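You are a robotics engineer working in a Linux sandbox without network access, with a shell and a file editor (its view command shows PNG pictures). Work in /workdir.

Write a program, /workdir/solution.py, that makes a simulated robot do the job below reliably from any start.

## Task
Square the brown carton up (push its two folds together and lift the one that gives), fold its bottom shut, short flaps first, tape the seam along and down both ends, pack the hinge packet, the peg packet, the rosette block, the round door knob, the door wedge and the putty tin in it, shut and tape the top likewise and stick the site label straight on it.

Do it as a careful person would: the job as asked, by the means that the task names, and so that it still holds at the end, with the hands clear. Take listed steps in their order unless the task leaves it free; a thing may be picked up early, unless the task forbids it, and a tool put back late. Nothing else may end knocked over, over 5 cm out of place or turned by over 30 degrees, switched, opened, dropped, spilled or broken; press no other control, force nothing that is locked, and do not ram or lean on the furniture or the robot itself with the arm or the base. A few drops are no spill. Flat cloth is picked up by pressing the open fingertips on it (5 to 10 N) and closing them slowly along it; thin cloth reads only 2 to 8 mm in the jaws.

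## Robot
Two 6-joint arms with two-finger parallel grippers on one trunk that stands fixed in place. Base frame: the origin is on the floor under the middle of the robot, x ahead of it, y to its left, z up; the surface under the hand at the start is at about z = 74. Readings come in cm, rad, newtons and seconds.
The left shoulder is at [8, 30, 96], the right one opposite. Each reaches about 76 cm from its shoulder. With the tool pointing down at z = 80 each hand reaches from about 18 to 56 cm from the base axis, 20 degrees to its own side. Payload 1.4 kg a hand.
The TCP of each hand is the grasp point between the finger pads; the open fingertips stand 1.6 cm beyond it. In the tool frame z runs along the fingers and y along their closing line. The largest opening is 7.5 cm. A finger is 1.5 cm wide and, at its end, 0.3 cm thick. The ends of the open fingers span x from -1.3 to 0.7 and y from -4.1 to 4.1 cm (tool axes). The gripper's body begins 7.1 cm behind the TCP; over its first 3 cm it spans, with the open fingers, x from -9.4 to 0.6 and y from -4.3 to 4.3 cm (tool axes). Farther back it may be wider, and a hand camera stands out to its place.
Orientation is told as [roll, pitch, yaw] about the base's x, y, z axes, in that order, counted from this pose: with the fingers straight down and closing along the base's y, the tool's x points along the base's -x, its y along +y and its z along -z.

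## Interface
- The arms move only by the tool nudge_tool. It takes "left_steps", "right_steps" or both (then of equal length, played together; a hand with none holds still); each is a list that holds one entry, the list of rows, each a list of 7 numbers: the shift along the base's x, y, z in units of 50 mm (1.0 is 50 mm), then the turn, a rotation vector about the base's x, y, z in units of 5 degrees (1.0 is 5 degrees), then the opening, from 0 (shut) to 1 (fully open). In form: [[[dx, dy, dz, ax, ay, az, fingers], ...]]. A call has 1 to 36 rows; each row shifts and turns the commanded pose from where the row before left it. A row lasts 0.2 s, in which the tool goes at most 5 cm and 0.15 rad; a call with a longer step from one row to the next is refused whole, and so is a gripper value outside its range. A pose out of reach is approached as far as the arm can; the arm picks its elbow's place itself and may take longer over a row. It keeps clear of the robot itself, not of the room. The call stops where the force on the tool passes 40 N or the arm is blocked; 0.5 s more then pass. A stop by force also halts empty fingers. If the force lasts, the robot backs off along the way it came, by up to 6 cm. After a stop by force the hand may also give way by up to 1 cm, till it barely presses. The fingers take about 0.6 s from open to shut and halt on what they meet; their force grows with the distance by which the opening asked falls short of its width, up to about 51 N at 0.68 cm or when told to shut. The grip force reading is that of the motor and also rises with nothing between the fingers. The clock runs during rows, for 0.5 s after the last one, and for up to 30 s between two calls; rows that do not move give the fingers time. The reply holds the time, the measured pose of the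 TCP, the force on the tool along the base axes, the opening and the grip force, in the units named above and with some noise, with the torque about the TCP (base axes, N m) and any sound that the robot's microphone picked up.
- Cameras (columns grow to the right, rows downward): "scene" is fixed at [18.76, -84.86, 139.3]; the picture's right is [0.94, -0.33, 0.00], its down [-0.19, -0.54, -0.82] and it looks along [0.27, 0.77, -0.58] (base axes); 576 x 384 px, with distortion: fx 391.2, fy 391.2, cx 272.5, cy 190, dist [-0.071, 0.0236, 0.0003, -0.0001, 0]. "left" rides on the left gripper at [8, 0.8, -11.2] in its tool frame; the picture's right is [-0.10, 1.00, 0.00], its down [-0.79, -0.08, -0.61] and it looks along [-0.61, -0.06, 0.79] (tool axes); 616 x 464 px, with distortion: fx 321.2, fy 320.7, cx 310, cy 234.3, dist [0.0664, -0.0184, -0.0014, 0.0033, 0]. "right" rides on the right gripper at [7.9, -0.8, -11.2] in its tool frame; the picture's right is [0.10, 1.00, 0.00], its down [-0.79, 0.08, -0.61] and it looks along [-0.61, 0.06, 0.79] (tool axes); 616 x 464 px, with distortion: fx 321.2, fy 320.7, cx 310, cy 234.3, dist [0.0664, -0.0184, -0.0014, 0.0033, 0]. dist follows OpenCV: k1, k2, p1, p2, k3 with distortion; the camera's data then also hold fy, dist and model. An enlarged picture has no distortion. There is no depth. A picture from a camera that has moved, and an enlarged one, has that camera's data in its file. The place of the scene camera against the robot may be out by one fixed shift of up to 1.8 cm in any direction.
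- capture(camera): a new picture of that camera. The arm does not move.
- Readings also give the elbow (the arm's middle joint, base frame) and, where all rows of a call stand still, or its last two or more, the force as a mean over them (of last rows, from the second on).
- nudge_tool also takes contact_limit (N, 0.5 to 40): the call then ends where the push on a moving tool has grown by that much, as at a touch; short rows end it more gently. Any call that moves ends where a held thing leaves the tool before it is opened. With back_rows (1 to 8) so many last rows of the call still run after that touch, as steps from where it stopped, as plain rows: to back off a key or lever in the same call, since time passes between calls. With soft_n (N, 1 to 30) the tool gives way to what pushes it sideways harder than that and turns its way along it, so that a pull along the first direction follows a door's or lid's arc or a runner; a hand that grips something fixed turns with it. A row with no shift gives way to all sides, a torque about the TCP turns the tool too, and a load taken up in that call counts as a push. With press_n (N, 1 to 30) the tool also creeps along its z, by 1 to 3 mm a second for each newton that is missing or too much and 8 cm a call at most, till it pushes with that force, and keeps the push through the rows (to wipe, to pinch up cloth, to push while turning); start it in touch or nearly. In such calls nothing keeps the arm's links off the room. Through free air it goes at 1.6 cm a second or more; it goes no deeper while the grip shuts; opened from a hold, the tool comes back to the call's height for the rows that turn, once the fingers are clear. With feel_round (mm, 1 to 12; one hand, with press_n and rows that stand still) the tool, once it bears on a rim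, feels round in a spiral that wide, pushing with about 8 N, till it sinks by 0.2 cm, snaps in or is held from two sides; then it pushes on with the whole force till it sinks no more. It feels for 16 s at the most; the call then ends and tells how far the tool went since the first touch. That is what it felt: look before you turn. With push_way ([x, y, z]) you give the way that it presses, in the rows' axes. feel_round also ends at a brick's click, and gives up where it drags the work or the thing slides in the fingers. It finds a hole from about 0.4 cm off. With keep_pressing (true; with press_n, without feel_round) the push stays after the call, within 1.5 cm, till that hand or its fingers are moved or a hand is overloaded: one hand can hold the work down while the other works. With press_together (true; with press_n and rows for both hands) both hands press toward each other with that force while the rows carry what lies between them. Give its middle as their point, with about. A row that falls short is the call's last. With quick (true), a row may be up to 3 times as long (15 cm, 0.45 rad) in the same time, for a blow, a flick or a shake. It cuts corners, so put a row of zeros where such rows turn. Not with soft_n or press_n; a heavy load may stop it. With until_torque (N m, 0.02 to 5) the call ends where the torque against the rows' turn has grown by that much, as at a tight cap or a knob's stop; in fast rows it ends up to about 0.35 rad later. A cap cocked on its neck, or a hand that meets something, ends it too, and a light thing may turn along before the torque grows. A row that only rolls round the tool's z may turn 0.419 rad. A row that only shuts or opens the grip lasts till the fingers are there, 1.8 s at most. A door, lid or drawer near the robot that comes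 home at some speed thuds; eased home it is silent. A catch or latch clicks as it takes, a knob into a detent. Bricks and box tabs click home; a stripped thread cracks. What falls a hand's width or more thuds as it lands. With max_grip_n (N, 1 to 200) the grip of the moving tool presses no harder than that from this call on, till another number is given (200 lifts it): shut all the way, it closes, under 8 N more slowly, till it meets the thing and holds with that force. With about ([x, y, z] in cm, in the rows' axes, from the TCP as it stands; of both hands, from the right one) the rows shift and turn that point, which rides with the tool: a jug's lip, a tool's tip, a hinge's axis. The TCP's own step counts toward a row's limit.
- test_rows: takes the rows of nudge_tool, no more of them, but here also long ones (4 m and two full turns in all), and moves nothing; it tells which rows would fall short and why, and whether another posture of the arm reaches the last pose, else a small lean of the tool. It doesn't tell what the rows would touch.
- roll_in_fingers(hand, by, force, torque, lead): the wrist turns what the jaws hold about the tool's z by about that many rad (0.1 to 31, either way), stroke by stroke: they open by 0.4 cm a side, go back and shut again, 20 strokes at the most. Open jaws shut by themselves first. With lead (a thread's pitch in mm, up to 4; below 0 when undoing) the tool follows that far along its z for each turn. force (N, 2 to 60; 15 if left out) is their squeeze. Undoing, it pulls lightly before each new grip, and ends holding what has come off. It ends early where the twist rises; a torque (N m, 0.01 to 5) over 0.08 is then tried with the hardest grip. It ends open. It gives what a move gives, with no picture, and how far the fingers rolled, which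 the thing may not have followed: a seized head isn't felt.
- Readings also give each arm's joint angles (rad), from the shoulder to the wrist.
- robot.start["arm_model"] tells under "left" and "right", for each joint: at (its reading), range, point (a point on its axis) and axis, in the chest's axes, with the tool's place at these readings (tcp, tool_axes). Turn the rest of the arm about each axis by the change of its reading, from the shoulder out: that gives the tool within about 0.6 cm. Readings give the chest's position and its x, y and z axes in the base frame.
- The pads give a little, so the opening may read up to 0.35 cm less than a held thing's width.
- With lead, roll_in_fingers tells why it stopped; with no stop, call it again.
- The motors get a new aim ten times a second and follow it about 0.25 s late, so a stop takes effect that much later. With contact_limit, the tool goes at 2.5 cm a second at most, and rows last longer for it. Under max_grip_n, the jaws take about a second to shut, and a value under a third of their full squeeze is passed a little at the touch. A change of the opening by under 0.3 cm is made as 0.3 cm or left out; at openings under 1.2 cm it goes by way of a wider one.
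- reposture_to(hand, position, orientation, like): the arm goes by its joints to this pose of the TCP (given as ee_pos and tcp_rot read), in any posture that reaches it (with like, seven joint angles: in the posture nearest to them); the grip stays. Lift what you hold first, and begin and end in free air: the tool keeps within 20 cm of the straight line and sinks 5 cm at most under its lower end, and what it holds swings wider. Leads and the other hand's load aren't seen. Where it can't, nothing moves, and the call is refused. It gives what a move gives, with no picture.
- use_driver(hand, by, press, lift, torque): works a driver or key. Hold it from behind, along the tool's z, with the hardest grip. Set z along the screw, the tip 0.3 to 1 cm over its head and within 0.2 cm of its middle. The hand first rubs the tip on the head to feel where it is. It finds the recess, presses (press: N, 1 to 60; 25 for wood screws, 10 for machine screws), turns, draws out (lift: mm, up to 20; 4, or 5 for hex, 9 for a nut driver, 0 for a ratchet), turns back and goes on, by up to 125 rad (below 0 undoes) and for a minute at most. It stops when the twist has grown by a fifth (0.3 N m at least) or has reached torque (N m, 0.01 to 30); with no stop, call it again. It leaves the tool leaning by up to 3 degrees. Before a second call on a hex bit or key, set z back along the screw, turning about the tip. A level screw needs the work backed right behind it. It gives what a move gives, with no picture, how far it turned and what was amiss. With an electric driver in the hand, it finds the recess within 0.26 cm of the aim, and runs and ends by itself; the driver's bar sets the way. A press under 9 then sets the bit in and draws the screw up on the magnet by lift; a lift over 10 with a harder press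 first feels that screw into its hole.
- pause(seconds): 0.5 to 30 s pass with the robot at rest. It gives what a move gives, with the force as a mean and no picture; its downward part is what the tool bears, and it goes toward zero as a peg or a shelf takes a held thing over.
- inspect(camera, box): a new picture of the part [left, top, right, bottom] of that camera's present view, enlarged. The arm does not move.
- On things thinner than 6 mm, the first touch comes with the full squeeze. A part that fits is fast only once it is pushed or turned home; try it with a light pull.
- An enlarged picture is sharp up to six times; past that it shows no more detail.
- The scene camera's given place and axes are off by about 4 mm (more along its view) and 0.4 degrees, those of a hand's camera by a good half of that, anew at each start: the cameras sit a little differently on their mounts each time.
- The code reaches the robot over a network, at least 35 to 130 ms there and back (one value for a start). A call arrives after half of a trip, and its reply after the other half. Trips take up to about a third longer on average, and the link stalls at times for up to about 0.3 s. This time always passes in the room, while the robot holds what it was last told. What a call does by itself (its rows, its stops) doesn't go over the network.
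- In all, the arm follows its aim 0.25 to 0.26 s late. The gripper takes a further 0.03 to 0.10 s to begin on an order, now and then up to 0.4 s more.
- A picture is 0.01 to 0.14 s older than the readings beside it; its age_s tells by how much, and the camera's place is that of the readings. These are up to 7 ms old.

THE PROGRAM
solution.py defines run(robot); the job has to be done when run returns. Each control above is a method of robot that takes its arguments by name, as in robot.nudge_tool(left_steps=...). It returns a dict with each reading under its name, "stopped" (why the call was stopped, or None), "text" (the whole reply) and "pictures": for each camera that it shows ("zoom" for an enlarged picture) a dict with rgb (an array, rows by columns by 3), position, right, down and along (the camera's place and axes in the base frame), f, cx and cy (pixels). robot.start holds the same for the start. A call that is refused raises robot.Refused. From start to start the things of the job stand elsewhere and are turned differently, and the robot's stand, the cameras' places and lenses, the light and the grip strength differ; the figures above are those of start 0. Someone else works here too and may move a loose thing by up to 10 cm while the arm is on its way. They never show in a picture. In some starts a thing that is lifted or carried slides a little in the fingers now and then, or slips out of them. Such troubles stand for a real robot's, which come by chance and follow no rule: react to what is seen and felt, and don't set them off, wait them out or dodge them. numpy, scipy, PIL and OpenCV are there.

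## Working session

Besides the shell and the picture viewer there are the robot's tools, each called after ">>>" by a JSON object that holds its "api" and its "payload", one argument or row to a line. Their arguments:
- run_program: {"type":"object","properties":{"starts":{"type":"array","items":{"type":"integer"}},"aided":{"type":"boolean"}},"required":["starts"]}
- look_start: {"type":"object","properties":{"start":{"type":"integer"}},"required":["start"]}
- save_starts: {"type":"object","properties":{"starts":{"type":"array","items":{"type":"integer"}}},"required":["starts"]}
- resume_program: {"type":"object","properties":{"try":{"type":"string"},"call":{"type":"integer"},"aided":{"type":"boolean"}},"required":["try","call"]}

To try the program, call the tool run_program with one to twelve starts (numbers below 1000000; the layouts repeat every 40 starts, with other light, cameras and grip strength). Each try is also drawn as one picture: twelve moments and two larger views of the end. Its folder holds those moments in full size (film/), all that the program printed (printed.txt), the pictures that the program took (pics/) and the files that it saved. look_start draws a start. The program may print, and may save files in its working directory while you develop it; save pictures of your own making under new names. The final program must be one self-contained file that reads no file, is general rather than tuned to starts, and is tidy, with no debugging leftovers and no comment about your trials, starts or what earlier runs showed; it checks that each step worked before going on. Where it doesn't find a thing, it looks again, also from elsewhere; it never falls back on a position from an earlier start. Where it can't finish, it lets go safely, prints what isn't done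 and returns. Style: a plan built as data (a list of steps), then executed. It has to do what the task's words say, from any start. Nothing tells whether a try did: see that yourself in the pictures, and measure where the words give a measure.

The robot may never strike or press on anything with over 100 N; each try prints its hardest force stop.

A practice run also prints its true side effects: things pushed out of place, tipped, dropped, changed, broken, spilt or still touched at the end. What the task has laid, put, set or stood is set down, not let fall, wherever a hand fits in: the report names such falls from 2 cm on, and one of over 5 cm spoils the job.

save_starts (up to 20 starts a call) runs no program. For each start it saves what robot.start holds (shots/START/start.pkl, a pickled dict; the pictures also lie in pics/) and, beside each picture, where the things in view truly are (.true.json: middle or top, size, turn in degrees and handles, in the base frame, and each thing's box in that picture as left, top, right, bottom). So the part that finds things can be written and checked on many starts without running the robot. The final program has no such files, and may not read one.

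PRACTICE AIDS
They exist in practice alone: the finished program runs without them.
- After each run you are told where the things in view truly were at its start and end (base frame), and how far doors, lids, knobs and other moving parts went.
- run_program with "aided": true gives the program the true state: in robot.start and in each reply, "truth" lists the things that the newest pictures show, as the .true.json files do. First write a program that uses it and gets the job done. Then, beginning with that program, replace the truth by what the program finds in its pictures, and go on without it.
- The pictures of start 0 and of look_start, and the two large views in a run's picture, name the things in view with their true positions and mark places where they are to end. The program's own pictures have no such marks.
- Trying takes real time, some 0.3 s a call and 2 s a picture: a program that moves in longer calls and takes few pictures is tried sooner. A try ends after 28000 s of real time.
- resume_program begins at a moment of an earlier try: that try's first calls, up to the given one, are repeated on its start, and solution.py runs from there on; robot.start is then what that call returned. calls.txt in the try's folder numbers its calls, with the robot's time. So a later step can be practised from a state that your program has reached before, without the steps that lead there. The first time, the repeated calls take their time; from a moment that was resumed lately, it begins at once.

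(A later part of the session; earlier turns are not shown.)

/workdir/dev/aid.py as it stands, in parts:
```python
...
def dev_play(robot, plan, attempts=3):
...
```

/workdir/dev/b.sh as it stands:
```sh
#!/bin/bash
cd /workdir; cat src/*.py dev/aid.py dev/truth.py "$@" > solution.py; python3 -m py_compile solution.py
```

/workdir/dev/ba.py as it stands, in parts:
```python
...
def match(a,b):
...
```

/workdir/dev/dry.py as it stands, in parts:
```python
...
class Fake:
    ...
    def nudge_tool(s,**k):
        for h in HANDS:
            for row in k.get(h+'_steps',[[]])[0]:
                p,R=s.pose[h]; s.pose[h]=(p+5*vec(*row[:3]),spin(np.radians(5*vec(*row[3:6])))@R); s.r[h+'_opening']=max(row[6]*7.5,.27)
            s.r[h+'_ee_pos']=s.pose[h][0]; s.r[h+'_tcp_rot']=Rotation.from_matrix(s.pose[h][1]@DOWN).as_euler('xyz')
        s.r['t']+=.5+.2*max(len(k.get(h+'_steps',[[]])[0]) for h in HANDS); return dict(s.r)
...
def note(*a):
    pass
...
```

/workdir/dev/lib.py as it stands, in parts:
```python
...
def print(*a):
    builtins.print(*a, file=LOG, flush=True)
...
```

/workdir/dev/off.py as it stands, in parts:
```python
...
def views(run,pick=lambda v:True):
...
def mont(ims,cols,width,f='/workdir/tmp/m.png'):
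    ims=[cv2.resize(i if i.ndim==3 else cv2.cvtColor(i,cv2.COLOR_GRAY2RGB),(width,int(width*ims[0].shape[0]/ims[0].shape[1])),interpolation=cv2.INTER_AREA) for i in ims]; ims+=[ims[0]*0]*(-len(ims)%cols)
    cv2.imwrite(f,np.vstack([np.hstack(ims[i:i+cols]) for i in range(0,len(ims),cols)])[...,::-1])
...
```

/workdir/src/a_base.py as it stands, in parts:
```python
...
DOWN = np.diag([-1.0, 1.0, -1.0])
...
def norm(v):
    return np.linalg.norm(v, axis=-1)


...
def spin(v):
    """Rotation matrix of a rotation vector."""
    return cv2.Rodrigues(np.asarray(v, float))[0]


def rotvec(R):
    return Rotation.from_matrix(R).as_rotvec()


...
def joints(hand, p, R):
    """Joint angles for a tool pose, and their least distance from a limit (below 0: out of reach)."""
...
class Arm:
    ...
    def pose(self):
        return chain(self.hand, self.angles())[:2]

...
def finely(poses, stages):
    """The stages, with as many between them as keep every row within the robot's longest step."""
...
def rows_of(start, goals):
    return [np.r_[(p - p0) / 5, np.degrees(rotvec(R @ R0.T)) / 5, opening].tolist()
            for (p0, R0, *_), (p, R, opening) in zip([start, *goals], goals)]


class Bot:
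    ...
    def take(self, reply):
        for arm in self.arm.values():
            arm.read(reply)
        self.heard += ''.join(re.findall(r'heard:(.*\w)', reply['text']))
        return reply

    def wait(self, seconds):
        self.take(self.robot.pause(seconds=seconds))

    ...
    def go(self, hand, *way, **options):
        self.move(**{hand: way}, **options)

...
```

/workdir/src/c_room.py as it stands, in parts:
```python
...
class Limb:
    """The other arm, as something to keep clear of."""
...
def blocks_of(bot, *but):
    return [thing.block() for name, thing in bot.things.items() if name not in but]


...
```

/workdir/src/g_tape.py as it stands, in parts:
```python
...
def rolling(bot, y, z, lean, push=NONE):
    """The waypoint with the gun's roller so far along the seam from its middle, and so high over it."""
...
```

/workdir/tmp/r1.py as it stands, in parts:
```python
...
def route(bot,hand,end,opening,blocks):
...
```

```bash
cd /workdir; cut -c1-190 runs/102*/log.txt
```

```text
resumed /workdir/runs/101_start9/index.pkl 281.6 0.05 fetch_gun
0 p [ 36.4 -51.1  91. ] gap [ 2.3 -0.5  3.3] 4.1 dR 8.1 [ 0.  -1.7 -2.4 -2.6 -4.2 -1.1] bias [-0.   0.3 -0.5 -0.7 -0.3  0.3] err [0.2 0.  0.1] [0.5, -0.3, -5.3]
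 rest p [ 36.6 -51.1  91.1] gap [ 2.2 -0.4  3.2] 3.9 dR 7.5 [-0.1 -1.6 -2.3 -2.2 -4.3 -0. ] bias [-0.   0.3 -0.5 -0.7 -0.3  0.3] err [ 0.3 -0.   0.2] [-0.7, 0.3, -6.0]
2 p [ 40.7 -49.4  96.8] gap [ 2.1 -0.2  4.1] 4.6 dR 8.8 [-0.  -1.6 -2.6 -3.6 -4.  -0.5] bias [-0.   0.3 -0.5 -0.7 -0.3  0.3] err [0.1 0.2 0.1] [-1.1, 0.0, -5.4]
 rest p [ 40.8 -49.5  97. ] gap [ 2.  -0.2  3.9] 4.4 dR 8.4 [-0.1 -1.6 -2.4 -3.5 -4.   0.4] bias [-0.   0.3 -0.5 -0.7 -0.3  0.3] err [0.2 0.1 0.2] [-0.8, -0.7, -5.7]
4 p [ 44.1 -47.  103.4] gap [1.5 0.2 4.9] 5.2 dR 9.6 [ 0.1 -2.  -2.4 -4.6 -3.2  0.1] bias [-0.   0.3 -0.5 -0.7 -0.3  0.3] err [0.1 0.1 0. ] [-0.8, 0.8, -5.7]
 rest p [ 44.2 -46.9 103.6] gap [1.5 0.2 4.7] 5.0 dR 9.1 [ 0.1 -1.9 -2.3 -4.4 -3.1  1.1] bias [-0.   0.3 -0.5 -0.7 -0.3  0.3] err [0.1 0.1 0.2] [0.1, 0.0, -6.1]
6 p [ 46.1 -43.5 110.8] gap [0.7 0.5 5.5] 5.6 dR 10.4 [ 0.2 -2.1 -2.3 -5.8 -2.2  0.3] bias [-0.   0.3 -0.5 -0.7 -0.3  0.3] err [0.1 0.2 0.1] [-0.2, 0.0, -6.6]
 rest p [ 46.2 -43.5 110.9] gap [0.7 0.4 5.4] 5.4 dR 9.9 [ 0.  -2.  -2.2 -5.5 -2.2  1.3] bias [-0.   0.3 -0.5 -0.7 -0.3  0.3] err [0.1 0.2 0.3] [-0.2, -0.9, -7.0]
8 p [ 46.4 -39.5 118.7] gap [-0.4  0.6  6. ] 6.1 dR 11.2 [ 0.  -2.  -2.4 -6.7 -1.5 -0. ] bias [-0.   0.3 -0.5 -0.7 -0.3  0.3] err [-0.   0.3  0.2] [-0.4, 0.5, -7.2]
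 rest p [ 46.4 -39.5 118.9] gap [-0.3  0.6  5.8] 5.9 dR 10.6 [ 0.1 -1.8 -2.3 -6.4 -1.3  0.9] bias [-0.   0.3 -0.5 -0.7 -0.3  0.3] err [-0.   0.3  0.4] [-1.0, -0.7, -5.8]
10 p [ 44.9 -34.3 122.7] gap [-0.5 -0.3  3.5] 3.6 dR 8.9 [ 0.2 -1.7  1.  -7.9  1.5 -1.2] bias [-0.   0.3 -0.5 -0.7 -0.3  0.3] err [-0.3  0.7  1.4] [0.7, 0.6, -1.6]
 rest p [ 44.9 -34.6 122.2] gap [-0.5 -0.1  4. ] 4.0 dR 9.0 [-0.  -1.6  0.4 -7.7  0.7  0.5] bias [-0.   0.3 -0.5 -0.7 -0.3  0.3] err [-0.3  0.4  0.9] [1.5, -0.8, -2.1]
   !! t=300 stopped in row 2 (right hand): the arm was blocked; the commanded pose is now the measured one || stopped in row 2 (right hand): the arm was blocked; the commanded pose is now th
   !! t=302 stopped in row 3 (right hand): the arm was blocked; the commanded pose is now the measured one || stopped in row 3 (right hand): the arm was blocked; the commanded pose is now th
   !! t=304 stopped in row 3 (right hand): the arm was blocked; the commanded pose is now the measured one || stopped in row 3 (right hand): the arm was blocked; the commanded pose is now th
== 13 probe t=303.9 call=154 cpu=0
   <over> t=318  centre err [ 0.4  0.2 -0.7] rot [-1.  4. -1.]
   <laid>  off [1.2 0.4 0. ] yaw 0.92 tilt 0
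== 14 let_go t=330.4 call=166 cpu=0
ALL DONE
```

```bash
cd /workdir; python3 - <<'E'
import glob,re,numpy as np
np.set_printoptions(precision=1,suppress=True,linewidth=170)
rows=[]
for f in glob.glob('runs/09[5-9]*/lag.txt')+glob.glob('runs/10*/lag.txt'):
    for l in open(f):
        m=re.match(r'(\d+) t=(\S+) (\S+) (\S+) dp=(\S+) dR=(\S+) \[(.*?)\] \[(.*?)\] \[(.*?)\] ?(.*)',l)
        if m: rows.append((f[5:16],m[2],m[3],m[4],float(m[5]),float(m[6]),np.array(m[7].split(),float),np.array(m[8].split(),float),m[10]))
ok=[r for r in rows if not r[8] and r[2]!='recover']
for j in range(6):
    s=sorted(ok,key=lambda r:-abs(r[6][j]))[:3]; print('J',j+1,[(r[2][:9],r[3][0],r[6][j]) for r in s])
print('dp',[(r[2][:9],r[4]) for r in sorted(ok,key=lambda r:-r[4])[:4]])
print('dR',[(r[2][:9],r[5]) for r in sorted(ok,key=lambda r:-r[5])[:4]])
print('gun J4',[(r[0],r[6][3]) for r in sorted([r for r in ok if r[3]=='right' and 'tape' in r[2]],key=lambda r:r[6][3])[:8]])
for r in rows:
    if 'blocked' in r[8] and r[3] in r[8]: print(r[:6],r[6])
E
```

```text
J 1 [('pack_one', 'l', np.float64(51.5)), ('pack_one', 'l', np.float64(50.9)), ('pack_one', 'l', np.float64(-43.8))]
J 2 [('pack_one', 'l', np.float64(51.1)), ('let_go', 'r', np.float64(-43.6)), ('check_str', 'r', np.float64(-40.3))]
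J 3 [('pack_one', 'l', np.float64(69.3)), ('pack_one', 'l', np.float64(60.8)), ('pack_one', 'l', np.float64(-46.6))]
J 4 [('pack_one', 'l', np.float64(-49.8)), ('pack_one', 'l', np.float64(-43.2)), ('let_go', 'r', np.float64(42.5))]
J 5 [('pack_one', 'l', np.float64(-53.7)), ('pack_one', 'l', np.float64(-41.3)), ('pack_one', 'l', np.float64(-36.5))]
J 6 [('check_str', 'r', np.float64(-79.5)), ('check_str', 'r', np.float64(-79.2)), ('pack_one', 'l', np.float64(79.0))]
dp [('pack_one', 59.0), ('pack_one', 42.5), ('pack_one', 41.4), ('pack_one', 34.9)]
dR [('pack_one', 137.4), ('pack_one', 113.2), ('check_str', 112.7), ('pack_one', 112.4)]
gun J4 [('101_start46', np.float64(-10.9)), ('101_start13', np.float64(-10.2)), ('100_start5/', np.float64(-10.1)), ('101_start46', np.float64(-10.0)), ('101_start18', np.float64(-9.9)), ('101_start13', np.float64(-9.9)), ('100_start10', np.float64(-9.7)), ('101_start18', np.float64(-9.6))]
('096_start9/', '291.0', 'probe', 'right', 6.2, 13.9) [  0.2  -2.4   0.2 -11.7   0.9  -0.9]
('096_start9/', '307.4', 'probe', 'right', 7.4, 17.4) [ 1.5 -1.6 -2.6 -8.1 -4.8  7.7]
('096_start9/', '309.1', 'probe', 'right', 8.4, 18.9) [  1.2  -2.   -2.7 -10.1  -5.2   6.8]
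('096_start9/', '310.8', 'probe', 'right', 9.4, 20.8) [  1.1  -2.7  -2.8 -11.6  -4.8   6.8]
('096_start9/', '312.4', 'probe', 'right', 8.8, 19.6) [  1.1  -2.6  -2.9 -10.2  -4.6   7.1]
('096_start9/', '314.1', 'probe', 'right', 9.6, 21.2) [  1.   -2.5  -2.8 -12.5  -4.4   6.8]
('096_start9/', '315.8', 'probe', 'right', 8.9, 19.9) [  0.9  -2.7  -2.8 -10.4  -5.    6.9]
('096_start9/', '317.5', 'probe', 'right', 9.6, 20.9) [  1.2  -3.1  -2.9 -11.5  -4.    6.9]
('096_start9/', '319.1', 'probe', 'right', 9.2, 20.4) [  1.   -2.3  -2.9 -11.6  -4.7   6.6]
('096_start9/', '320.8', 'probe', 'right', 9.7, 21.1) [  1.   -3.1  -3.  -11.6  -4.4   6.8]
('096_start9/', '322.4', 'probe', 'right', 9.3, 20.2) [  0.9  -3.4  -3.  -10.   -4.9   6.9]
('096_start9/', '324.1', 'probe', 'right', 9.8, 21.4) [  1.   -3.2  -3.  -11.7  -4.4   6.8]
('096_start9/', '325.7', 'probe', 'right', 9.2, 20.0) [ 0.8 -3.3 -3.  -9.9 -4.9  6.9]
('096_start9/', '327.6', 'probe', 'right', 9.6, 20.8) [  1.2  -3.4  -3.  -11.   -4.1   6.7]
('096_start9/', '329.2', 'probe', 'right', 9.1, 19.8) [  1.2  -2.8  -3.  -10.4  -4.2   6.7]
('096_start9/', '331.0', 'probe', 'right', 9.9, 21.5) [  1.1  -2.9  -3.  -12.3  -4.3   6.4]
('096_start9/', '332.6', 'probe', 'right', 9.2, 20.0) [  1.2  -3.   -3.  -10.4  -4.6   6.6]
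('096_start9/', '334.3', 'probe', 'right', 9.0, 19.6) [  1.   -2.9  -3.  -10.1  -4.3   7. ]
('096_start9/', '336.1', 'probe', 'right', 9.6, 20.9) [  1.   -2.7  -3.  -12.   -4.1   6.5]
('096_start9/', '337.7', 'probe', 'right', 9.0, 19.6) [  0.9  -3.   -3.  -10.1  -5.    6.4]
('096_start9/', '339.4', 'probe', 'right', 9.5, 20.9) [  0.6  -2.7  -3.  -11.8  -4.6   6.8]
('101_start14', '866.1', 'fold_long_flaps', 'right', 10.9, 24.0) [ 0.8  4.   3.3 16.3 -0.5  0.4]
('102_start9/', '300.5', 'probe', 'right', 6.1, 13.6) [ -0.4  -2.6   0.6 -11.6   0.6  -0.7]
('102_start9/', '302.1', 'probe', 'right', 4.9, 10.1) [-0.2 -2.4 -0.2 -7.5  0.8 -0.8]
('102_start9/', '303.9', 'probe', 'right', 5.2, 10.9) [-0.3 -2.1 -0.4 -8.3  0.6 -0.4]
('100_start3/', '867.7', 'fold_long_flaps', 'right', 15.6, 31.3) [ 3.6  5.5  5.4 21.7 -6.8 -3.8]
('100_start3/', '869.6', 'fold_long_flaps', 'right', 15.5, 31.9) [ 3.3  5.4  5.1 21.7 -6.9 -2.5]
('100_start3/', '871.5', 'fold_long_flaps', 'right', 15.3, 32.1) [ 3.2  5.3  5.  21.8 -6.5 -1.9]
('101_start9/', '288.0', 'lay_tape', 'right', 6.2, 13.6) [ -0.5  -2.1  -0.1 -11.5   0.4  -1.2]
('101_start9/', '289.7', 'lay_tape', 'right', 4.7, 9.5) [-0.2 -2.5 -0.4 -6.6  0.7 -1.3]
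('101_start9/', '291.4', 'lay_tape', 'right', 5.9, 11.9) [-0.4 -2.4 -0.8 -8.7  0.4 -0.5]
('101_start9/', '376.5', 'lay_tape', 'right', 4.5, 9.9) [ 1.  -2.6 -0.3 -5.9  1.4 -3. ]
('101_start9/', '378.2', 'lay_tape', 'right', 5.5, 11.7) [ 0.1 -2.1 -0.6 -8.5  1.  -1.5]
('101_start9/', '379.8', 'lay_tape', 'right', 5.5, 10.9) [ 0.1 -2.4 -1.  -7.3  0.5 -0.8]
('101_start9/', '464.3', 'lay_tape', 'right', 5.7, 11.8) [ 0.6 -2.8 -0.2 -8.7  1.3 -1.3]
('101_start9/', '602.2', 'lay_tape', 'right', 5.3, 12.0) [ 0.6 -2.   0.  -9.6  1.8 -2.7]
('101_start9/', '603.8', 'lay_tape', 'right', 5.9, 11.9) [ 0.5 -2.4 -0.7 -8.6  1.5 -1.5]
('101_start9/', '605.4', 'lay_tape', 'right', 6.2, 11.9) [ 0.3 -2.7 -1.1 -8.   0.9 -0.9]
('101_start9/', '609.5', 'recover', 'right', 6.0, 11.4) [ 0.1 -1.9 -1.8 -7.7  0.2 -0. ]
('101_start9/', '611.1', 'recover', 'right', 6.4, 11.8) [ 0.1 -2.3 -2.  -7.6  0.1 -0.1]
('101_start9/', '612.7', 'recover', 'right', 6.1, 11.0) [ 0.1 -2.5 -2.  -6.6  0.3 -0.1]
('101_start9/', '681.6', 'lay_tape', 'right', 6.6, 13.7) [  0.2  -2.7  -0.5 -10.4   0.7  -1.6]
('101_start9/', '683.4', 'lay_tape', 'right', 6.3, 12.8) [ 0.1 -2.4 -0.9 -9.3  0.7 -1.6]
('101_start9/', '685.0', 'lay_tape', 'right', 7.6, 14.5) [ 0.2 -3.3 -1.5 -9.7  0.6 -1. ]
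```

```bash
cd /workdir; cat > dev/x3.py <<'E'
def gaps(bot, tag):
    a = bot.right; p, R = a.sent; r = bot.robot.reply
    note(tag, 't=%.1f' % bot.robot.t, a.pose()[0].round(1), 'gap', (p - a.read_at[0]).round(1), '%.1f' % norm(p - a.read_at[0]), 'dR %.1f' % np.degrees(norm(rotvec(R @ a.read_at[1].T))),
         np.degrees(joints('right', p, R)[0] - joints('right', *a.read_at)[0]).round(1), np.degrees(r['right_joint angles']).round(), r['right_contact_force'], r['right_moment'])
def probe(bot):
    way = route(bot, 'right', rolling(bot, -16, 4, 8)[:2], 0, blocks_of(bot) + [Limb(bot.left)])
    bot.go('right', *way[:11], step=4.5, turn_step=0.14); gaps(bot, 10)
    with suppress(Trouble):
        for k in range(11, len(way)):
            (p0, R0, _), (p1, R1, _) = way[k - 1], way[k]
            for s in (1 / 3, 2 / 3, 1):
                bot.go('right', (p0 + (p1 - p0) * s, spin(rotvec(R1 @ R0.T) * s) @ R0)); gaps(bot, k)
        bot.go('right', (), rest=6); gaps(bot, ' rest')
    raise Stop
def run(robot): dev_play(robot, [('x', [(always, probe)] * 14)], 1)
E
dev/b.sh dev/x3.py
```

```text
(no output)
```

>>> {"api": "resume_program", "payload": {
  "try": "101_start9",
  "call": 139,
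  "aided": true
}}

```text
start 9: the program ran to its end; ended at 291 s after 4 calls; force stops 0; side effects: site carton back bottom is still touched; site carton front bottom is still touched; site tape gun is still touched; site tape gun does not stay where it was left; picture: runs/103_start9/film.png
truly, at the start (base frame, cm): brown carton middle [49.5, 22.0, 74.2], turned -88.0 degrees; hinge packet middle [40.8, 40.5, 75.4], turned -28.0 degrees; brown carton inside top [45.1, 21.8, 82.8], turned -88.0 degrees; peg packet middle [73.4, 47.2, 75.7], turned -77.0 degrees; rosette block middle [53.8, 51.0, 75.2], turned -68.0 degrees; round door knob middle [45.4, 58.0, 75.9], turned 170.0 degrees; door wedge middle [65.3, 38.6, 75.5], turned -10.0 degrees; putty tin middle [64.9, 55.9, 75.7], turned -59.0 degrees; site label middle [63.0, -31.9, 81.5], turned -97.0 degrees; brown carton back bottom flap middle [40.8, 4.7, 75.2], turned to 0.0 degrees (shut 90.0, open 0.0); brown carton right bottom flap middle [41.3, 1.2, 74.5], turned to -0.0 degrees (shut 90.0, open 0.0); brown carton left bottom flap middle [40.4, 25.2, 74.9], turned to 0.0 degrees (shut 90.0, open 0.0); brown carton back wall middle [50.2, 5.0, 75.2], turned to 178.0 degrees (shut 90.0, open 0.0); brown carton front bottom flap middle [40.2, 21.6, 74.2], turned to 0.0 degrees (shut 90.0, open 0.0); brown carton left wall middle [49.4, 25.5, 74.9], turned to 2.0 degrees (shut 90.0, open 0.0); brown carton back top flap middle [59.6, 5.4, 75.2], turned to 0.0 degrees (shut 90.0, open 0.0)
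truly, at the end (base frame, cm): brown carton middle [35.4, -4.7, 87.6], turned -92.0 degrees; hinge packet middle [40.8, 40.5, 75.4], turned -28.0 degrees; brown carton inside top [44.0, -4.9, 92.1], turned -92.0 degrees; peg packet middle [73.4, 47.2, 75.7], turned -77.0 degrees; rosette block middle [53.8, 51.0, 75.2], turned -68.0 degrees; round door knob middle [45.4, 58.0, 75.9], turned 170.0 degrees; door wedge middle [65.3, 38.6, 75.5], turned -10.0 degrees; putty tin middle [64.9, 55.9, 75.7], turned -59.0 degrees; site label middle [63.0, -31.9, 81.5], turned -97.0 degrees; brown carton left bottom flap middle [44.1, 2.7, 91.9], turned to 95.3 degrees (shut 90.0, open 0.0); brown carton left wall middle [44.4, 7.0, 87.6], turned to 88.1 degrees (shut 90.0, open 0.0); blue tape gun middle [46.8, -35.0, 115.0], turned 90.0 degrees; brown carton back bottom flap middle [48.4, -5.6, 92.8], turned to 88.7 degrees (shut 90.0, open 0.0); brown carton front bottom flap middle [39.7, -4.8, 92.7], turned to 90.0 degrees (shut 90.0, open 0.0); brown carton back wall middle [52.7, -5.7, 87.6], turned to 91.9 degrees (shut 90.0, open 0.0); brown carton left top flap middle [44.4, 7.0, 78.7], turned to 0.0 degrees (shut 90.0, open 0.0)
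truly, parts that move: brown carton back bottom flap turns from 90 (shut) to 0 (open) degrees: 0 at the start, 0 to 90.1 on the way, 88.7 at the end; brown carton right bottom flap turns from 90 (shut) to 0 (open) degrees: -0 at the start, -0 to -0 on the way, -0 at the end; brown carton left bottom flap turns from 90 (shut) to 0 (open) degrees: 0 at the start, 0 to 95.3 on the way, 95.3 at the end; brown carton back wall turns from 90 (shut) to 0 (open) degrees: 178 at the start, 91.9 to 178 on the way, 91.9 at the end; brown carton front bottom flap turns from 90 (shut) to 0 (open) degrees: 0 at the start, 0 to 90.4 on the way, 90 at the end; brown carton left wall turns from 90 (shut) to 0 (open) degrees: 2 at the start, 2 to 88.1 on the way, 88.1 at the end; brown carton back top flap turns from 90 (shut) to 0 (open) degrees: 0 at the start, 0 to 0 on the way, 0 at the end; brown carton left top flap turns from 90 (shut) to 0 (open) degrees: 0 at the start, 0 to 0 on the way, 0 at the end
```

```bash
cd /workdir; cut -c1-190 runs/103*/log.txt
```

```text
resumed /workdir/runs/101_start9/index.pkl 281.6 0.05 fetch_gun
   !! t=287 stopped in row 22 (right hand): the arm was blocked; the commanded pose is now the measured one || stopped in row 22 (right hand): the arm was blocked; the commanded pose is now 
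   !! t=289 stopped in row 3 (right hand): the arm was blocked; the commanded pose is now the measured one || stopped in row 3 (right hand): the arm was blocked; the commanded pose is now th
   !! t=291 stopped in row 3 (right hand): the arm was blocked; the commanded pose is now the measured one || stopped in row 3 (right hand): the arm was blocked; the commanded pose is now th
FAILED in 13 probe t=291 call=142 Trouble('a move was stopped')  | send:294 < send:2402 < move:327 < go:365 < probe:2561
[fail] t=291 l p=[44.   4.6 94.3] dp=[0. 0. 0.] dR=[0. 0. 0.] P=[0. 0. 0.] op=5.38 q=[ 25  26  85  46  55 -55] lag=[0 0 0 0 0 0]
[fail] t=291 r p=[ 46.2 -37.7 122.2] dp=[0. 0. 0.] dR=[0. 0. 0.] P=[ 0.4  1.  -3.9] op=2.18 q=[-16 -18 104  11  85  31] lag=[0 0 0 0 0 0]
GAVE UP x Trouble('a move was stopped')
```

```bash
cd /workdir; cat runs/10[01]*/lag.txt | grep "_tape right\|gun_by right" | grep -v stopped | awk '{split($6,a,"="); print a[2], $0}' | sort -rn | head -14 | cut -d' ' -f3- | cut -c1-150; grep -h "blocked" runs/*/printed.txt | head -2; cat runs/103_start9/calls.txt | tail -5
```

```text
t=997.1 lay_tape right dp=5.2 dR=14.5 [ 2.1  2.7 -3.1  1.1 -6.8 12.2] [ 47.   4. 123. -28. 148.   2.] [-0.9, -10.5, 8.7] 
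t=385.6 lay_tape right dp=7.1 dR=12.8 [ 0.5 -1.9 -2.8 -7.9  0.9  1.4] [  4. -27. 121. -15.  93.   8.] [-0.9, -0.4, -6.2] 
t=418.9 lay_tape right dp=6.8 dR=12.2 [ 0.4 -2.1 -2.6 -7.4  1.1  1.4] [  3. -35. 125. -13.  88.   9.] [-1.0, -1.6, -6.2] 
t=435.6 lay_tape right dp=6.5 dR=12.1 [-0.2 -2.4 -2.2 -7.5 -0.4  0.5] [  4. -28. 150. -43.  90.   9.] [-0.8, 1.6, -5.6] 
t=448.9 lay_tape right dp=6.9 dR=12.0 [-0.1 -2.6 -3.  -6.4 -1.1 -0.4] [  2. -24. 146. -44.  87.   7.] [0.2, -0.9, -6.1] 
t=301.6 lay_tape right dp=6.5 dR=11.9 [ 0.6 -1.7 -2.8 -7.3  1.   1.4] [  4. -42. 128.  -8.  90.  10.] [1.0, -0.4, -6.2] 
t=277.2 lay_tape right dp=6.3 dR=11.9 [ 0.1 -2.  -2.4 -7.3  0.4  0.6] [ 11. -27. 149. -42. 102.   8.] [1.0, -0.9, -5.1] 
t=390.5 lay_tape right dp=6.3 dR=11.6 [-0.7 -1.7 -2.3 -7.5 -1.3  0.8] [  5. -21. 145. -44.  94.   8.] [0.2, 1.0, -5.4] 
t=993.5 lay_tape right dp=6.2 dR=11.5 [-0.4 -3.1 -2.  -6.3 -1.2  0.3] [  9.  -4. 157. -74. 102.   8.] [-0.1, 0.3, -6.1] 
t=431.8 lay_tape right dp=6.2 dR=11.4 [ 0.7 -2.4 -2.1 -6.8  1.  -0.8] [  4. -28. 148. -47.  88.   9.] [1.0, -1.0, -3.9] 
t=271.6 lay_tape right dp=5.9 dR=11.4 [ 0.4 -1.8 -1.9 -7.4  0.8  1.5] [  8. -33. 126. -11.  99.   8.] [0.2, -0.8, -4.9] 
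t=856.0 lay_tape right dp=6.4 dR=11.3 [-0.3 -2.5 -2.7 -6.  -0.6  0.4] [  6. -33. 145. -32.  99.   8.] [0.0, 1.0, -5.9] 
t=428.4 lay_tape right dp=6.3 dR=11.3 [-0.7 -2.3 -2.5 -6.5 -1.   0.6] [  7. -31. 150. -46.  87.  10.] [0.9, 0.9, -5.6] 
t=325.3 lay_tape right dp=6.0 dR=11.3 [-0.4 -2.2 -2.4 -6.6 -1.   0.6] [  9. -48. 157. -31. 102.   8.] [-0.5, 0.1, -6.9] 
AssertionError: stopped in row 2 (left hand): the arm was blocked (hand on something outside); the commanded pose is now the measured one
AssertionError: stopped in row 29 (right hand): the arm was blocked; the commanded pose is now the measured one
139 281.6 s nudge_tool
140 287.1 s nudge_tool
141 288.8 s nudge_tool
142 290.6 s nudge_tool
143 290.6 s capture
```

```bash
cd /workdir; cut -c1-150 runs/103_start9/lag.txt; cat runs/10[01]*/lag.txt | grep "_tape right" | grep -v stopped | python3 -c "
import sys,re
L=[(float(re.findall(r'\[(.*?)\]',l)[0].split()[3]),l) for l in sys.stdin]
for v,l in sorted(L)[:6]: print(l[:140].strip())"; grep -c . runs/101_start9/lag.txt; grep "lay_tape right" runs/101_start9/lag.txt | sed -n 13,24p | cut -c1-150
```

```text
140 t=287.1 probe right dp=7.5 dR=13.9 [ 0.4 -1.8 -2.9 -9.2 -1.   0.8] [-17. -21. 102.   1.  82.  35.] [0.2, 0.2, -3.1] stopped in row 22 (right hand)
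141 t=288.8 probe right dp=7.0 dR=12.8 [ 0.1 -2.4 -2.4 -8.  -1.1  0.9] [-17. -21. 102.   1.  82.  35.] [0.1, -0.6, -2.8] stopped in row 3 (right hand)
142 t=290.6 probe right dp=6.9 dR=11.8 [ 0.  -2.6 -2.6 -6.7 -1.1  1.2] [-17. -21. 102.   1.  82.  35.] [-1.4, -0.5, -3.2] stopped in row 3 (right hand
419 t=937.5 lay_tape right dp=4.2 dR=10.5 [  0.6   0.5  -0.  -10.9   0.8   0.3] [ 14. -24. 174. -66. 111.   9.] [0.1, -1.4, -2.8]
178 t=348.1 lay_tape right dp=4.2 dR=10.2 [  0.8  -0.4   0.4 -10.2   1.1  -0.3] [  8. -37. 156. -39.  98.   8.] [-1.0, -1.1, -1.6]
199 t=399.9 lay_tape right dp=4.0 dR=9.6 [ -0.1   0.3   0.2 -10.1   0.2   0.4] [  8. -26. 152. -46.  93.   9.] [-0.7, -0.9, -2.3]
476 t=1075.8 lay_tape right dp=4.3 dR=10.3 [  0.7   0.3  -0.3 -10.    0.9   0.5] [ 12. -17. 169. -68. 106.   9.] [-0.5, -1.2, -2.1]
231 t=502.9 lay_tape right dp=4.2 dR=9.9 [ 1.3 -0.4  0.4 -9.9  1.5  0.1] [  7. -28. 153. -44.  94.   9.] [-0.2, -1.3, -1.9]
601 t=1328.3 lay_tape right dp=4.0 dR=9.6 [ 0.1  0.8 -0.3 -9.9 -0.4  0.5] [ 12. -23. 167. -55. 108.  10.] [-0.1, 0.3, -0.5]
79
233 t=471.6 lay_tape right dp=4.1 dR=6.9 [ 0.  -1.9 -2.1 -2.8  0.2 -1.5] [  4. -27. 149. -45.  90.   9.] [1.0, 1.3, -6.5] 
234 t=475.5 lay_tape right dp=4.3 dR=6.5 [ 0.  -2.1 -2.4 -1.9  0.3 -1.2] [  8. -31. 137. -29.  93.   9.] [1.1, -0.1, -7.6] 
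235 t=478.5 lay_tape right dp=4.0 dR=6.8 [ 0.7 -0.4 -2.3 -4.4  2.3 -1.6] [ 26. -25. 126. -24. 112.  -0.] [-1.6, -2.2, -6.8] 
236 t=479.4 lay_tape right dp=4.3 dR=6.8 [ 0.4 -2.  -2.2 -2.4  1.4  0.1] [ 26. -28. 126. -22. 113.   2.] [-0.5, -0.6, -6.5] 
237 t=484.2 lay_tape right dp=3.2 dR=7.2 [ 0.9  2.3 -0.3  5.1  1.4 -0.3] [ 44. -12. 124. -21. 129.  -1.] [-1.1, -3.3, 2.2] 
240 t=496.1 lay_tape right dp=3.0 dR=7.2 [ 0.3 -0.7 -2.6 -1.3  0.8  3. ] [ 56.   1. 109. -34. 143.  11.] [-2.0, -3.6, -5.4] 
284 t=602.2 lay_tape right dp=5.3 dR=12.0 [ 0.6 -2.   0.  -9.6  1.8 -2.7] [  2. -29. 126. -20.  89.   8.] [-0.7, 1.2, -2.4] stopped in row 26 (right h
285 t=603.8 lay_tape right dp=5.9 dR=11.9 [ 0.5 -2.4 -0.7 -8.6  1.5 -1.5] [  2. -29. 126. -20.  89.   8.] [-0.5, 0.4, -2.3] stopped in row 2 (right ha
286 t=605.4 lay_tape right dp=6.2 dR=11.9 [ 0.3 -2.7 -1.1 -8.   0.9 -0.9] [  2. -29. 126. -20.  89.   8.] [0.0, -0.6, -3.1] stopped in row 2 (right ha
320 t=681.6 lay_tape right dp=6.6 dR=13.7 [  0.2  -2.7  -0.5 -10.4   0.7  -1.6] [  3. -31. 127. -21.  89.   9.] [-0.8, -0.3, -3.3] stopped in row 26 (
321 t=683.4 lay_tape right dp=6.3 dR=12.8 [ 0.1 -2.4 -0.9 -9.3  0.7 -1.6] [  3. -31. 127. -21.  89.   9.] [-0.3, -0.3, -3.0] stopped in row 2 (right h
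322 t=685.0 lay_tape right dp=7.6 dR=14.5 [ 0.2 -3.3 -1.5 -9.7  0.6 -1. ] [  3. -31. 127. -21.  89.   9.] [0.4, 0.5, -3.1] stopped in row 2 (right han
```

```bash
cd /workdir; cat > dev/x3.py <<'E'
def gaps(bot, tag):
    a = bot.right; p, R = a.sent; r = bot.robot.reply
    note(tag, 't=%.1f' % bot.robot.t, a.pose()[0].round(1), 'gap %.1f' % norm(p - a.read_at[0]), 'dR %.1f' % np.degrees(norm(rotvec(R @ a.read_at[1].T))),
         np.degrees(joints('right', p, R)[0] - joints('right', *a.read_at)[0]).round(1), r['right_contact_force'], (r['stopped'] or '')[:18])
def probe(bot):
    a = bot.right
    def send(goals):
        todo = finely([a.sent], [(g,) for g in goals['right']])
        r = bot.take(bot.robot.robot.nudge_tool(right_steps=[rows_of(a.sent, [t[0] for t in todo])])); bot.robot.reply = r; bot.robot.t = r['t']
        a.sent = todo[-1][0][:2]; gaps(bot, '  rows %d' % len(todo))
        if r['stopped']:
            bot.wait(1); gaps(bot, '    waited')
            p, R = a.sent
            bot.take(bot.robot.reposture_to(hand='right', position=p.tolist(), orientation=Rotation.from_matrix(R @ DOWN).as_euler('xyz').tolist())); gaps(bot, '    reposture')
    bot.send = send
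    way = route(bot, 'right', rolling(bot, -16, 4, 8)[:2], 0, blocks_of(bot) + [Limb(bot.left)])
    F = dict(step=4.5, turn_step=0.14)
    note('to via'); bot.go('right', *way[:11], **F)
    note('down 5, up 5'); bot.go('right', *way[9:4:-1], **F); bot.go('right', *way[6:11], **F)
    note('down 1, up 1'); bot.go('right', way[9], **F); bot.go('right', way[10], **F)
    note('down 5, up 5 with rest'); bot.go('right', *way[9:4:-1], **F); bot.go('right', *way[6:11], rest=4, **F)
    note('hover'); bot.go('right', *way[11:], **F)
    note('sight'); bot.go('right', rolling(bot, -15.5, 3.2, 8), settle=1)
    note('lower'); bot.go('right', rolling(bot, -17, -3, 8), step=1.5)
    note('raise'); bot.go('right', rolling(bot, -17, 4, 8), step=1.5)
    note('raise'); bot.go('right', rolling(bot, -17, 8, 8), step=1.5)
    raise Stop
def run(robot): dev_play(robot, [('x', [(always, probe)] * 14)], 1)
E
dev/b.sh dev/x3.py
```

```text
(no output)
```

>>> {"api": "resume_program", "payload": {
  "try": "101_start9",
  "call": 139,
  "aided": true
}}

```text
start 9: the program ran to its end; ended at 323 s after 23 calls; force stops 0; side effects: site carton back bottom is still touched; site carton front bottom is still touched; site tape gun is still touched; picture: runs/104_start9/film.png
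truly, at the start (base frame, cm): brown carton middle [49.5, 22.0, 74.2], turned -88.0 degrees; hinge packet middle [40.8, 40.5, 75.4], turned -28.0 degrees; brown carton inside top [45.1, 21.8, 82.8], turned -88.0 degrees; peg packet middle [73.4, 47.2, 75.7], turned -77.0 degrees; rosette block middle [53.8, 51.0, 75.2], turned -68.0 degrees; round door knob middle [45.4, 58.0, 75.9], turned 170.0 degrees; door wedge middle [65.3, 38.6, 75.5], turned -10.0 degrees; putty tin middle [64.9, 55.9, 75.7], turned -59.0 degrees; site label middle [63.0, -31.9, 81.5], turned -97.0 degrees; brown carton back bottom flap middle [40.8, 4.7, 75.2], turned to 0.0 degrees (shut 90.0, open 0.0); brown carton right bottom flap middle [41.3, 1.2, 74.5], turned to -0.0 degrees (shut 90.0, open 0.0); brown carton left bottom flap middle [40.4, 25.2, 74.9], turned to 0.0 degrees (shut 90.0, open 0.0); brown carton back wall middle [50.2, 5.0, 75.2], turned to 178.0 degrees (shut 90.0, open 0.0); brown carton front bottom flap middle [40.2, 21.6, 74.2], turned to 0.0 degrees (shut 90.0, open 0.0); brown carton left wall middle [49.4, 25.5, 74.9], turned to 2.0 degrees (shut 90.0, open 0.0); brown carton back top flap middle [59.6, 5.4, 75.2], turned to 0.0 degrees (shut 90.0, open 0.0)
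truly, at the end (base frame, cm): brown carton middle [35.5, -4.7, 87.6], turned -92.0 degrees; hinge packet middle [40.8, 40.5, 75.4], turned -28.0 degrees; brown carton inside top [44.2, -4.9, 92.1], turned -92.0 degrees; peg packet middle [73.4, 47.2, 75.7], turned -77.0 degrees; rosette block middle [53.8, 51.0, 75.2], turned -68.0 degrees; round door knob middle [45.4, 58.0, 75.9], turned 170.0 degrees; door wedge middle [65.3, 38.6, 75.5], turned -10.0 degrees; putty tin middle [64.9, 55.9, 75.7], turned -59.0 degrees; site label middle [63.0, -31.9, 81.5], turned -97.0 degrees; brown carton left bottom flap middle [44.3, 2.7, 91.9], turned to 95.3 degrees (shut 90.0, open 0.0); brown carton left wall middle [44.6, 6.9, 87.6], turned to 88.0 degrees (shut 90.0, open 0.0); blue tape gun middle [43.6, -29.1, 114.3], turned 53.0 degrees; brown carton back bottom flap middle [48.7, -5.7, 93.8], turned to 75.0 degrees (shut 90.0, open 0.0); brown carton front bottom flap middle [39.8, -4.8, 93.4], turned to 81.1 degrees (shut 90.0, open 0.0); brown carton back wall middle [52.8, -5.8, 87.6], turned to 92.0 degrees (shut 90.0, open 0.0); brown carton left top flap middle [44.6, 6.9, 78.7], turned to 0.0 degrees (shut 90.0, open 0.0)
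truly, parts that move: brown carton back bottom flap turns from 90 (shut) to 0 (open) degrees: 0 at the start, 0 to 90.1 on the way, 75 at the end; brown carton right bottom flap turns from 90 (shut) to 0 (open) degrees: -0 at the start, -0 to -0 on the way, -0 at the end; brown carton left bottom flap turns from 90 (shut) to 0 (open) degrees: 0 at the start, 0 to 95.3 on the way, 95.3 at the end; brown carton back wall turns from 90 (shut) to 0 (open) degrees: 178 at the start, 91.9 to 178 on the way, 92 at the end; brown carton front bottom flap turns from 90 (shut) to 0 (open) degrees: 0 at the start, 0 to 90.4 on the way, 81.1 at the end; brown carton left wall turns from 90 (shut) to 0 (open) degrees: 2 at the start, 2 to 88.1 on the way, 88 at the end; brown carton back top flap turns from 90 (shut) to 0 (open) degrees: 0 at the start, 0 to 0 on the way, 0 at the end; brown carton left top flap turns from 90 (shut) to 0 (open) degrees: 0 at the start, 0 to 0 on the way, 0 at the end
```

```bash
cd /workdir; cut -c1-190 runs/104*/log.txt
```

```text
resumed /workdir/runs/101_start9/index.pkl 281.6 0.05 fetch_gun
to via
  rows 22 t=287.3 [ 45.6 -37.7 121.6] gap 7.4 dR 13.9 [ 0.4 -1.9 -2.6 -9.3 -1.   0.8] [0.2, 0.1, -3.1] stopped in row 22 
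    waited t=288.8 [ 45.5 -37.7 120.8] gap 8.2 dR 15.6 [  0.4  -2.2  -2.7 -10.7  -1.    0.9] [1.3, 0.2, -2.4] 
    reposture t=289.6 [ 45.8 -37.7 122.1] gap 6.9 dR 12.6 [ 0.3 -2.2 -2.5 -8.  -0.9  0.8] [-0.7, -1.0, -6.0] 
down 5, up 5
  rows 11 t=292.4 [ 44.3 -47.4 103.4] gap 1.3 dR 4.3 [-0.2 -0.2 -0.5 -1.3 -1.1  3.7] [-0.2, -1.3, -2.8] 
  rows 11 t=295.6 [ 45.8 -37.9 121.6] gap 7.4 dR 13.5 [ 0.8 -2.2 -2.9 -8.4 -0.6  0.6] [-0.1, 0.1, -2.2] stopped in row 11 
    waited t=297.2 [ 45.7 -37.9 120.2] gap 8.8 dR 16.2 [  0.8  -2.6  -3.2 -10.4  -0.7   0.6] [0.5, 0.5, -2.6] 
    reposture t=298.0 [ 45.9 -37.7 121.6] gap 7.4 dR 13.2 [ 0.6 -2.4 -3.  -7.9 -0.5  0.6] [0.0, -0.4, -5.8] 
down 1, up 1
  rows 3 t=299.1 [ 46.9 -40.1 118.5] gap 2.2 dR 5.1 [-0.3 -0.5 -0.5 -3.2  0.2  3.2] [0.3, -0.4, -3.7] 
  rows 3 t=300.9 [ 45.7 -37.7 121.1] gap 7.9 dR 14.5 [ 0.3 -2.2 -2.9 -9.4 -1.1  1. ] [-0.5, -0.3, -2.2] stopped in row 3 (
    waited t=302.4 [ 45.6 -37.7 120.4] gap 8.6 dR 16.0 [  0.2  -2.5  -3.  -10.6  -1.3   0.9] [-0.4, 0.8, -2.4] 
    reposture t=303.2 [ 45.9 -37.7 121.8] gap 7.2 dR 12.9 [ 0.3 -2.3 -2.8 -7.8 -0.9  0.7] [0.9, -0.4, -5.5] 
down 5, up 5 with rest
  rows 11 t=306.1 [ 44.6 -47.4 103.5] gap 1.1 dR 4.0 [-0.5 -0.7  0.3 -1.7 -1.6  3.1] [-0.3, 0.2, -4.2] 
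  rows 15 t=310.1 [ 45.6 -37.7 121.4] gap 7.6 dR 13.8 [ 0.4 -1.9 -3.  -9.  -1.2  1.3] [-0.4, -0.9, -2.7] stopped in row 15 
    waited t=311.7 [ 45.5 -37.7 120.5] gap 8.4 dR 15.7 [  0.5  -2.3  -3.1 -10.4  -1.    1.4] [0.4, 0.9, -2.0] 
    reposture t=312.5 [ 45.9 -37.7 121.9] gap 7.1 dR 12.7 [ 0.4 -2.2 -2.9 -7.7 -0.9  1.1] [0.3, -0.5, -5.9] 
hover
  rows 4 t=314.3 [ 41.  -27.9 116.3] gap 6.1 dR 13.4 [  0.4  -2.   -0.3 -11.2   0.9  -1.2] [-0.6, -0.2, -2.5] stopped in row 4 (
    waited t=315.9 [ 40.9 -27.8 115.1] gap 7.3 dR 16.1 [  0.5  -2.2  -0.4 -13.6   1.3  -1.6] [0.2, 0.2, -2.0] 
    reposture t=316.7 [ 41.2 -27.8 117.2] gap 5.2 dR 11.1 [ 0.3 -1.9 -0.3 -8.9  0.9 -1.2] [2.6, -1.0, -2.2] 
sight
  rows 1 t=317.6 [ 41.2 -27.6 117.1] gap 4.5 dR 9.8 [ 0.7 -1.7 -0.1 -8.1  1.  -0.5] [1.7, -0.8, -1.4] 
  rows 2 t=318.5 [ 41.8 -27.5 116.3] gap 3.7 dR 8.3 [ 0.8 -0.6 -0.1 -7.6  1.2 -0.6] [0.2, -1.3, -2.0] 
lower
  rows 5 t=320.1 [ 41.2 -29.  110.2] gap 4.1 dR 9.3 [-0.  -0.  -0.2 -9.1 -0.4 -0.6] [0.1, 1.0, -1.9] 
raise
  rows 5 t=321.6 [ 41.9 -28.9 117.3] gap 4.3 dR 6.7 [-0.2 -0.3 -3.3 -3.1 -0.4 -0.5] [-2.5, -0.7, -6.5] 
raise
  rows 3 t=322.8 [ 41.9 -28.9 121.5] gap 4.1 dR 6.4 [-0.2 -0.3 -3.1 -3.1 -0.4 -0.6] [-2.3, 0.6, -6.8] 
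```

```bash
cd /workdir; ls runs/101_start16/film | tail -4; python3 - <<'E'
import sys; sys.path.insert(0,'dev')
from off import *
V,D=views('101_start16',lambda v:v.tag in('take_label','lay_label'))
fs=sorted(glob.glob('runs/101_start16/film/*.png'))
print([(v.tag,v.camera) for v in V])
mont([v.rgb for v in V[:3]]+[cv2.imread(fs[-1])[...,::-1]],2,500)
E
```

```text
08_1113s.png
09_1208s.png
10_1234s.png
11_1316s.png
[('take_label', 'right'), ('lay_label', 'left'), ('lay_label', 'left')]
```

View /workdir/tmp/m.png

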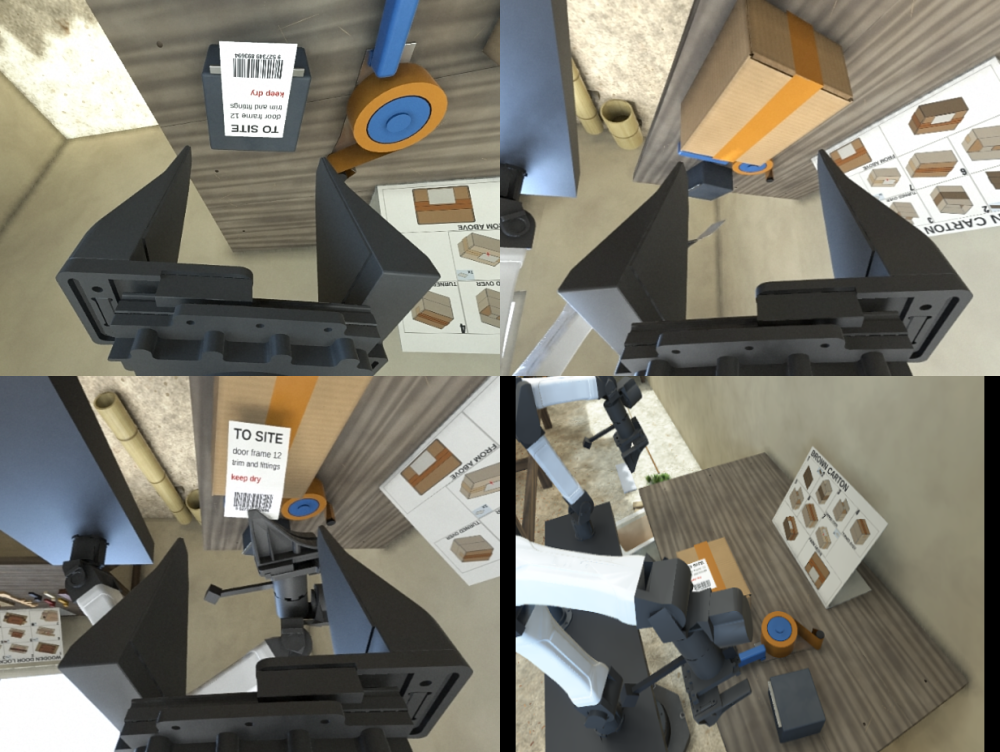

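```bash
cd /workdir; sed -i "s/snap('101_start16','calibrate')/snap('101_start16','take_stock'); b.things={}/" tmp/mem.py; timeout 300 python3 tmp/mem.py
```

```text
start 93 MB peak 93 now 0.5s
views 116 MB peak 116 now 0.9s
adjust 324 MB peak 284 now 10.9sTraceback (most recent call last):
  File "/workdir/tmp/mem.py", line 10, in <module>
    b.known['survey']=V; take_stock(b)
                         ~~~~~~~~~~^^^
  File "<string>", line 1116, in take_stock
NameError: name 'seen' is not defined. Did you mean: 'sheet'?
```

```bash
cd /workdir; sed -i "s/^rss('start')/import off; off.seen=seen; rss('start')/" tmp/mem.py; timeout 300 python3 tmp/mem.py
```

```text
start 94 MB peak 93 now 0.5s
views 116 MB peak 116 now 0.9s
adjust 311 MB peak 285 now 10.4s
   carton [44.3  5.2 74.6] 22 0.32 317 MB peak 254 now 12.8s
   gun [ 50.1 -24.8  76.9] -1 0.14 362 MB peak 268 now 21.4s
   feeder [ 46.6 -42.   77.8] -13 0.12 365 MB peak 312 now 28.5s
   hinge packet [35.7 31.6 75.4] -3 0.25 365 MB peak 320 now 29.9s
   peg packet [53.8 46.8 75.7] 84 0.23 365 MB peak 320 now 30.9s
   rosette block [41.7 53.8 75.2] -35 0.25 365 MB peak 320 now 31.4s
   round door knob [55.7 38.  76. ] 0 0.11 365 MB peak 341 now 32.6s
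   door wedge [42.3 40.3 75.5] -9 0.23 365 MB peak 341 now 34.6s
   putty tin [67.  38.8 75.7] 0 0.18 365 MB peak 348 now 35.2s
[38.72 -0.28 74.  ] 0.20863537762690654
carton 483 MB peak 358 now 36.4s
```

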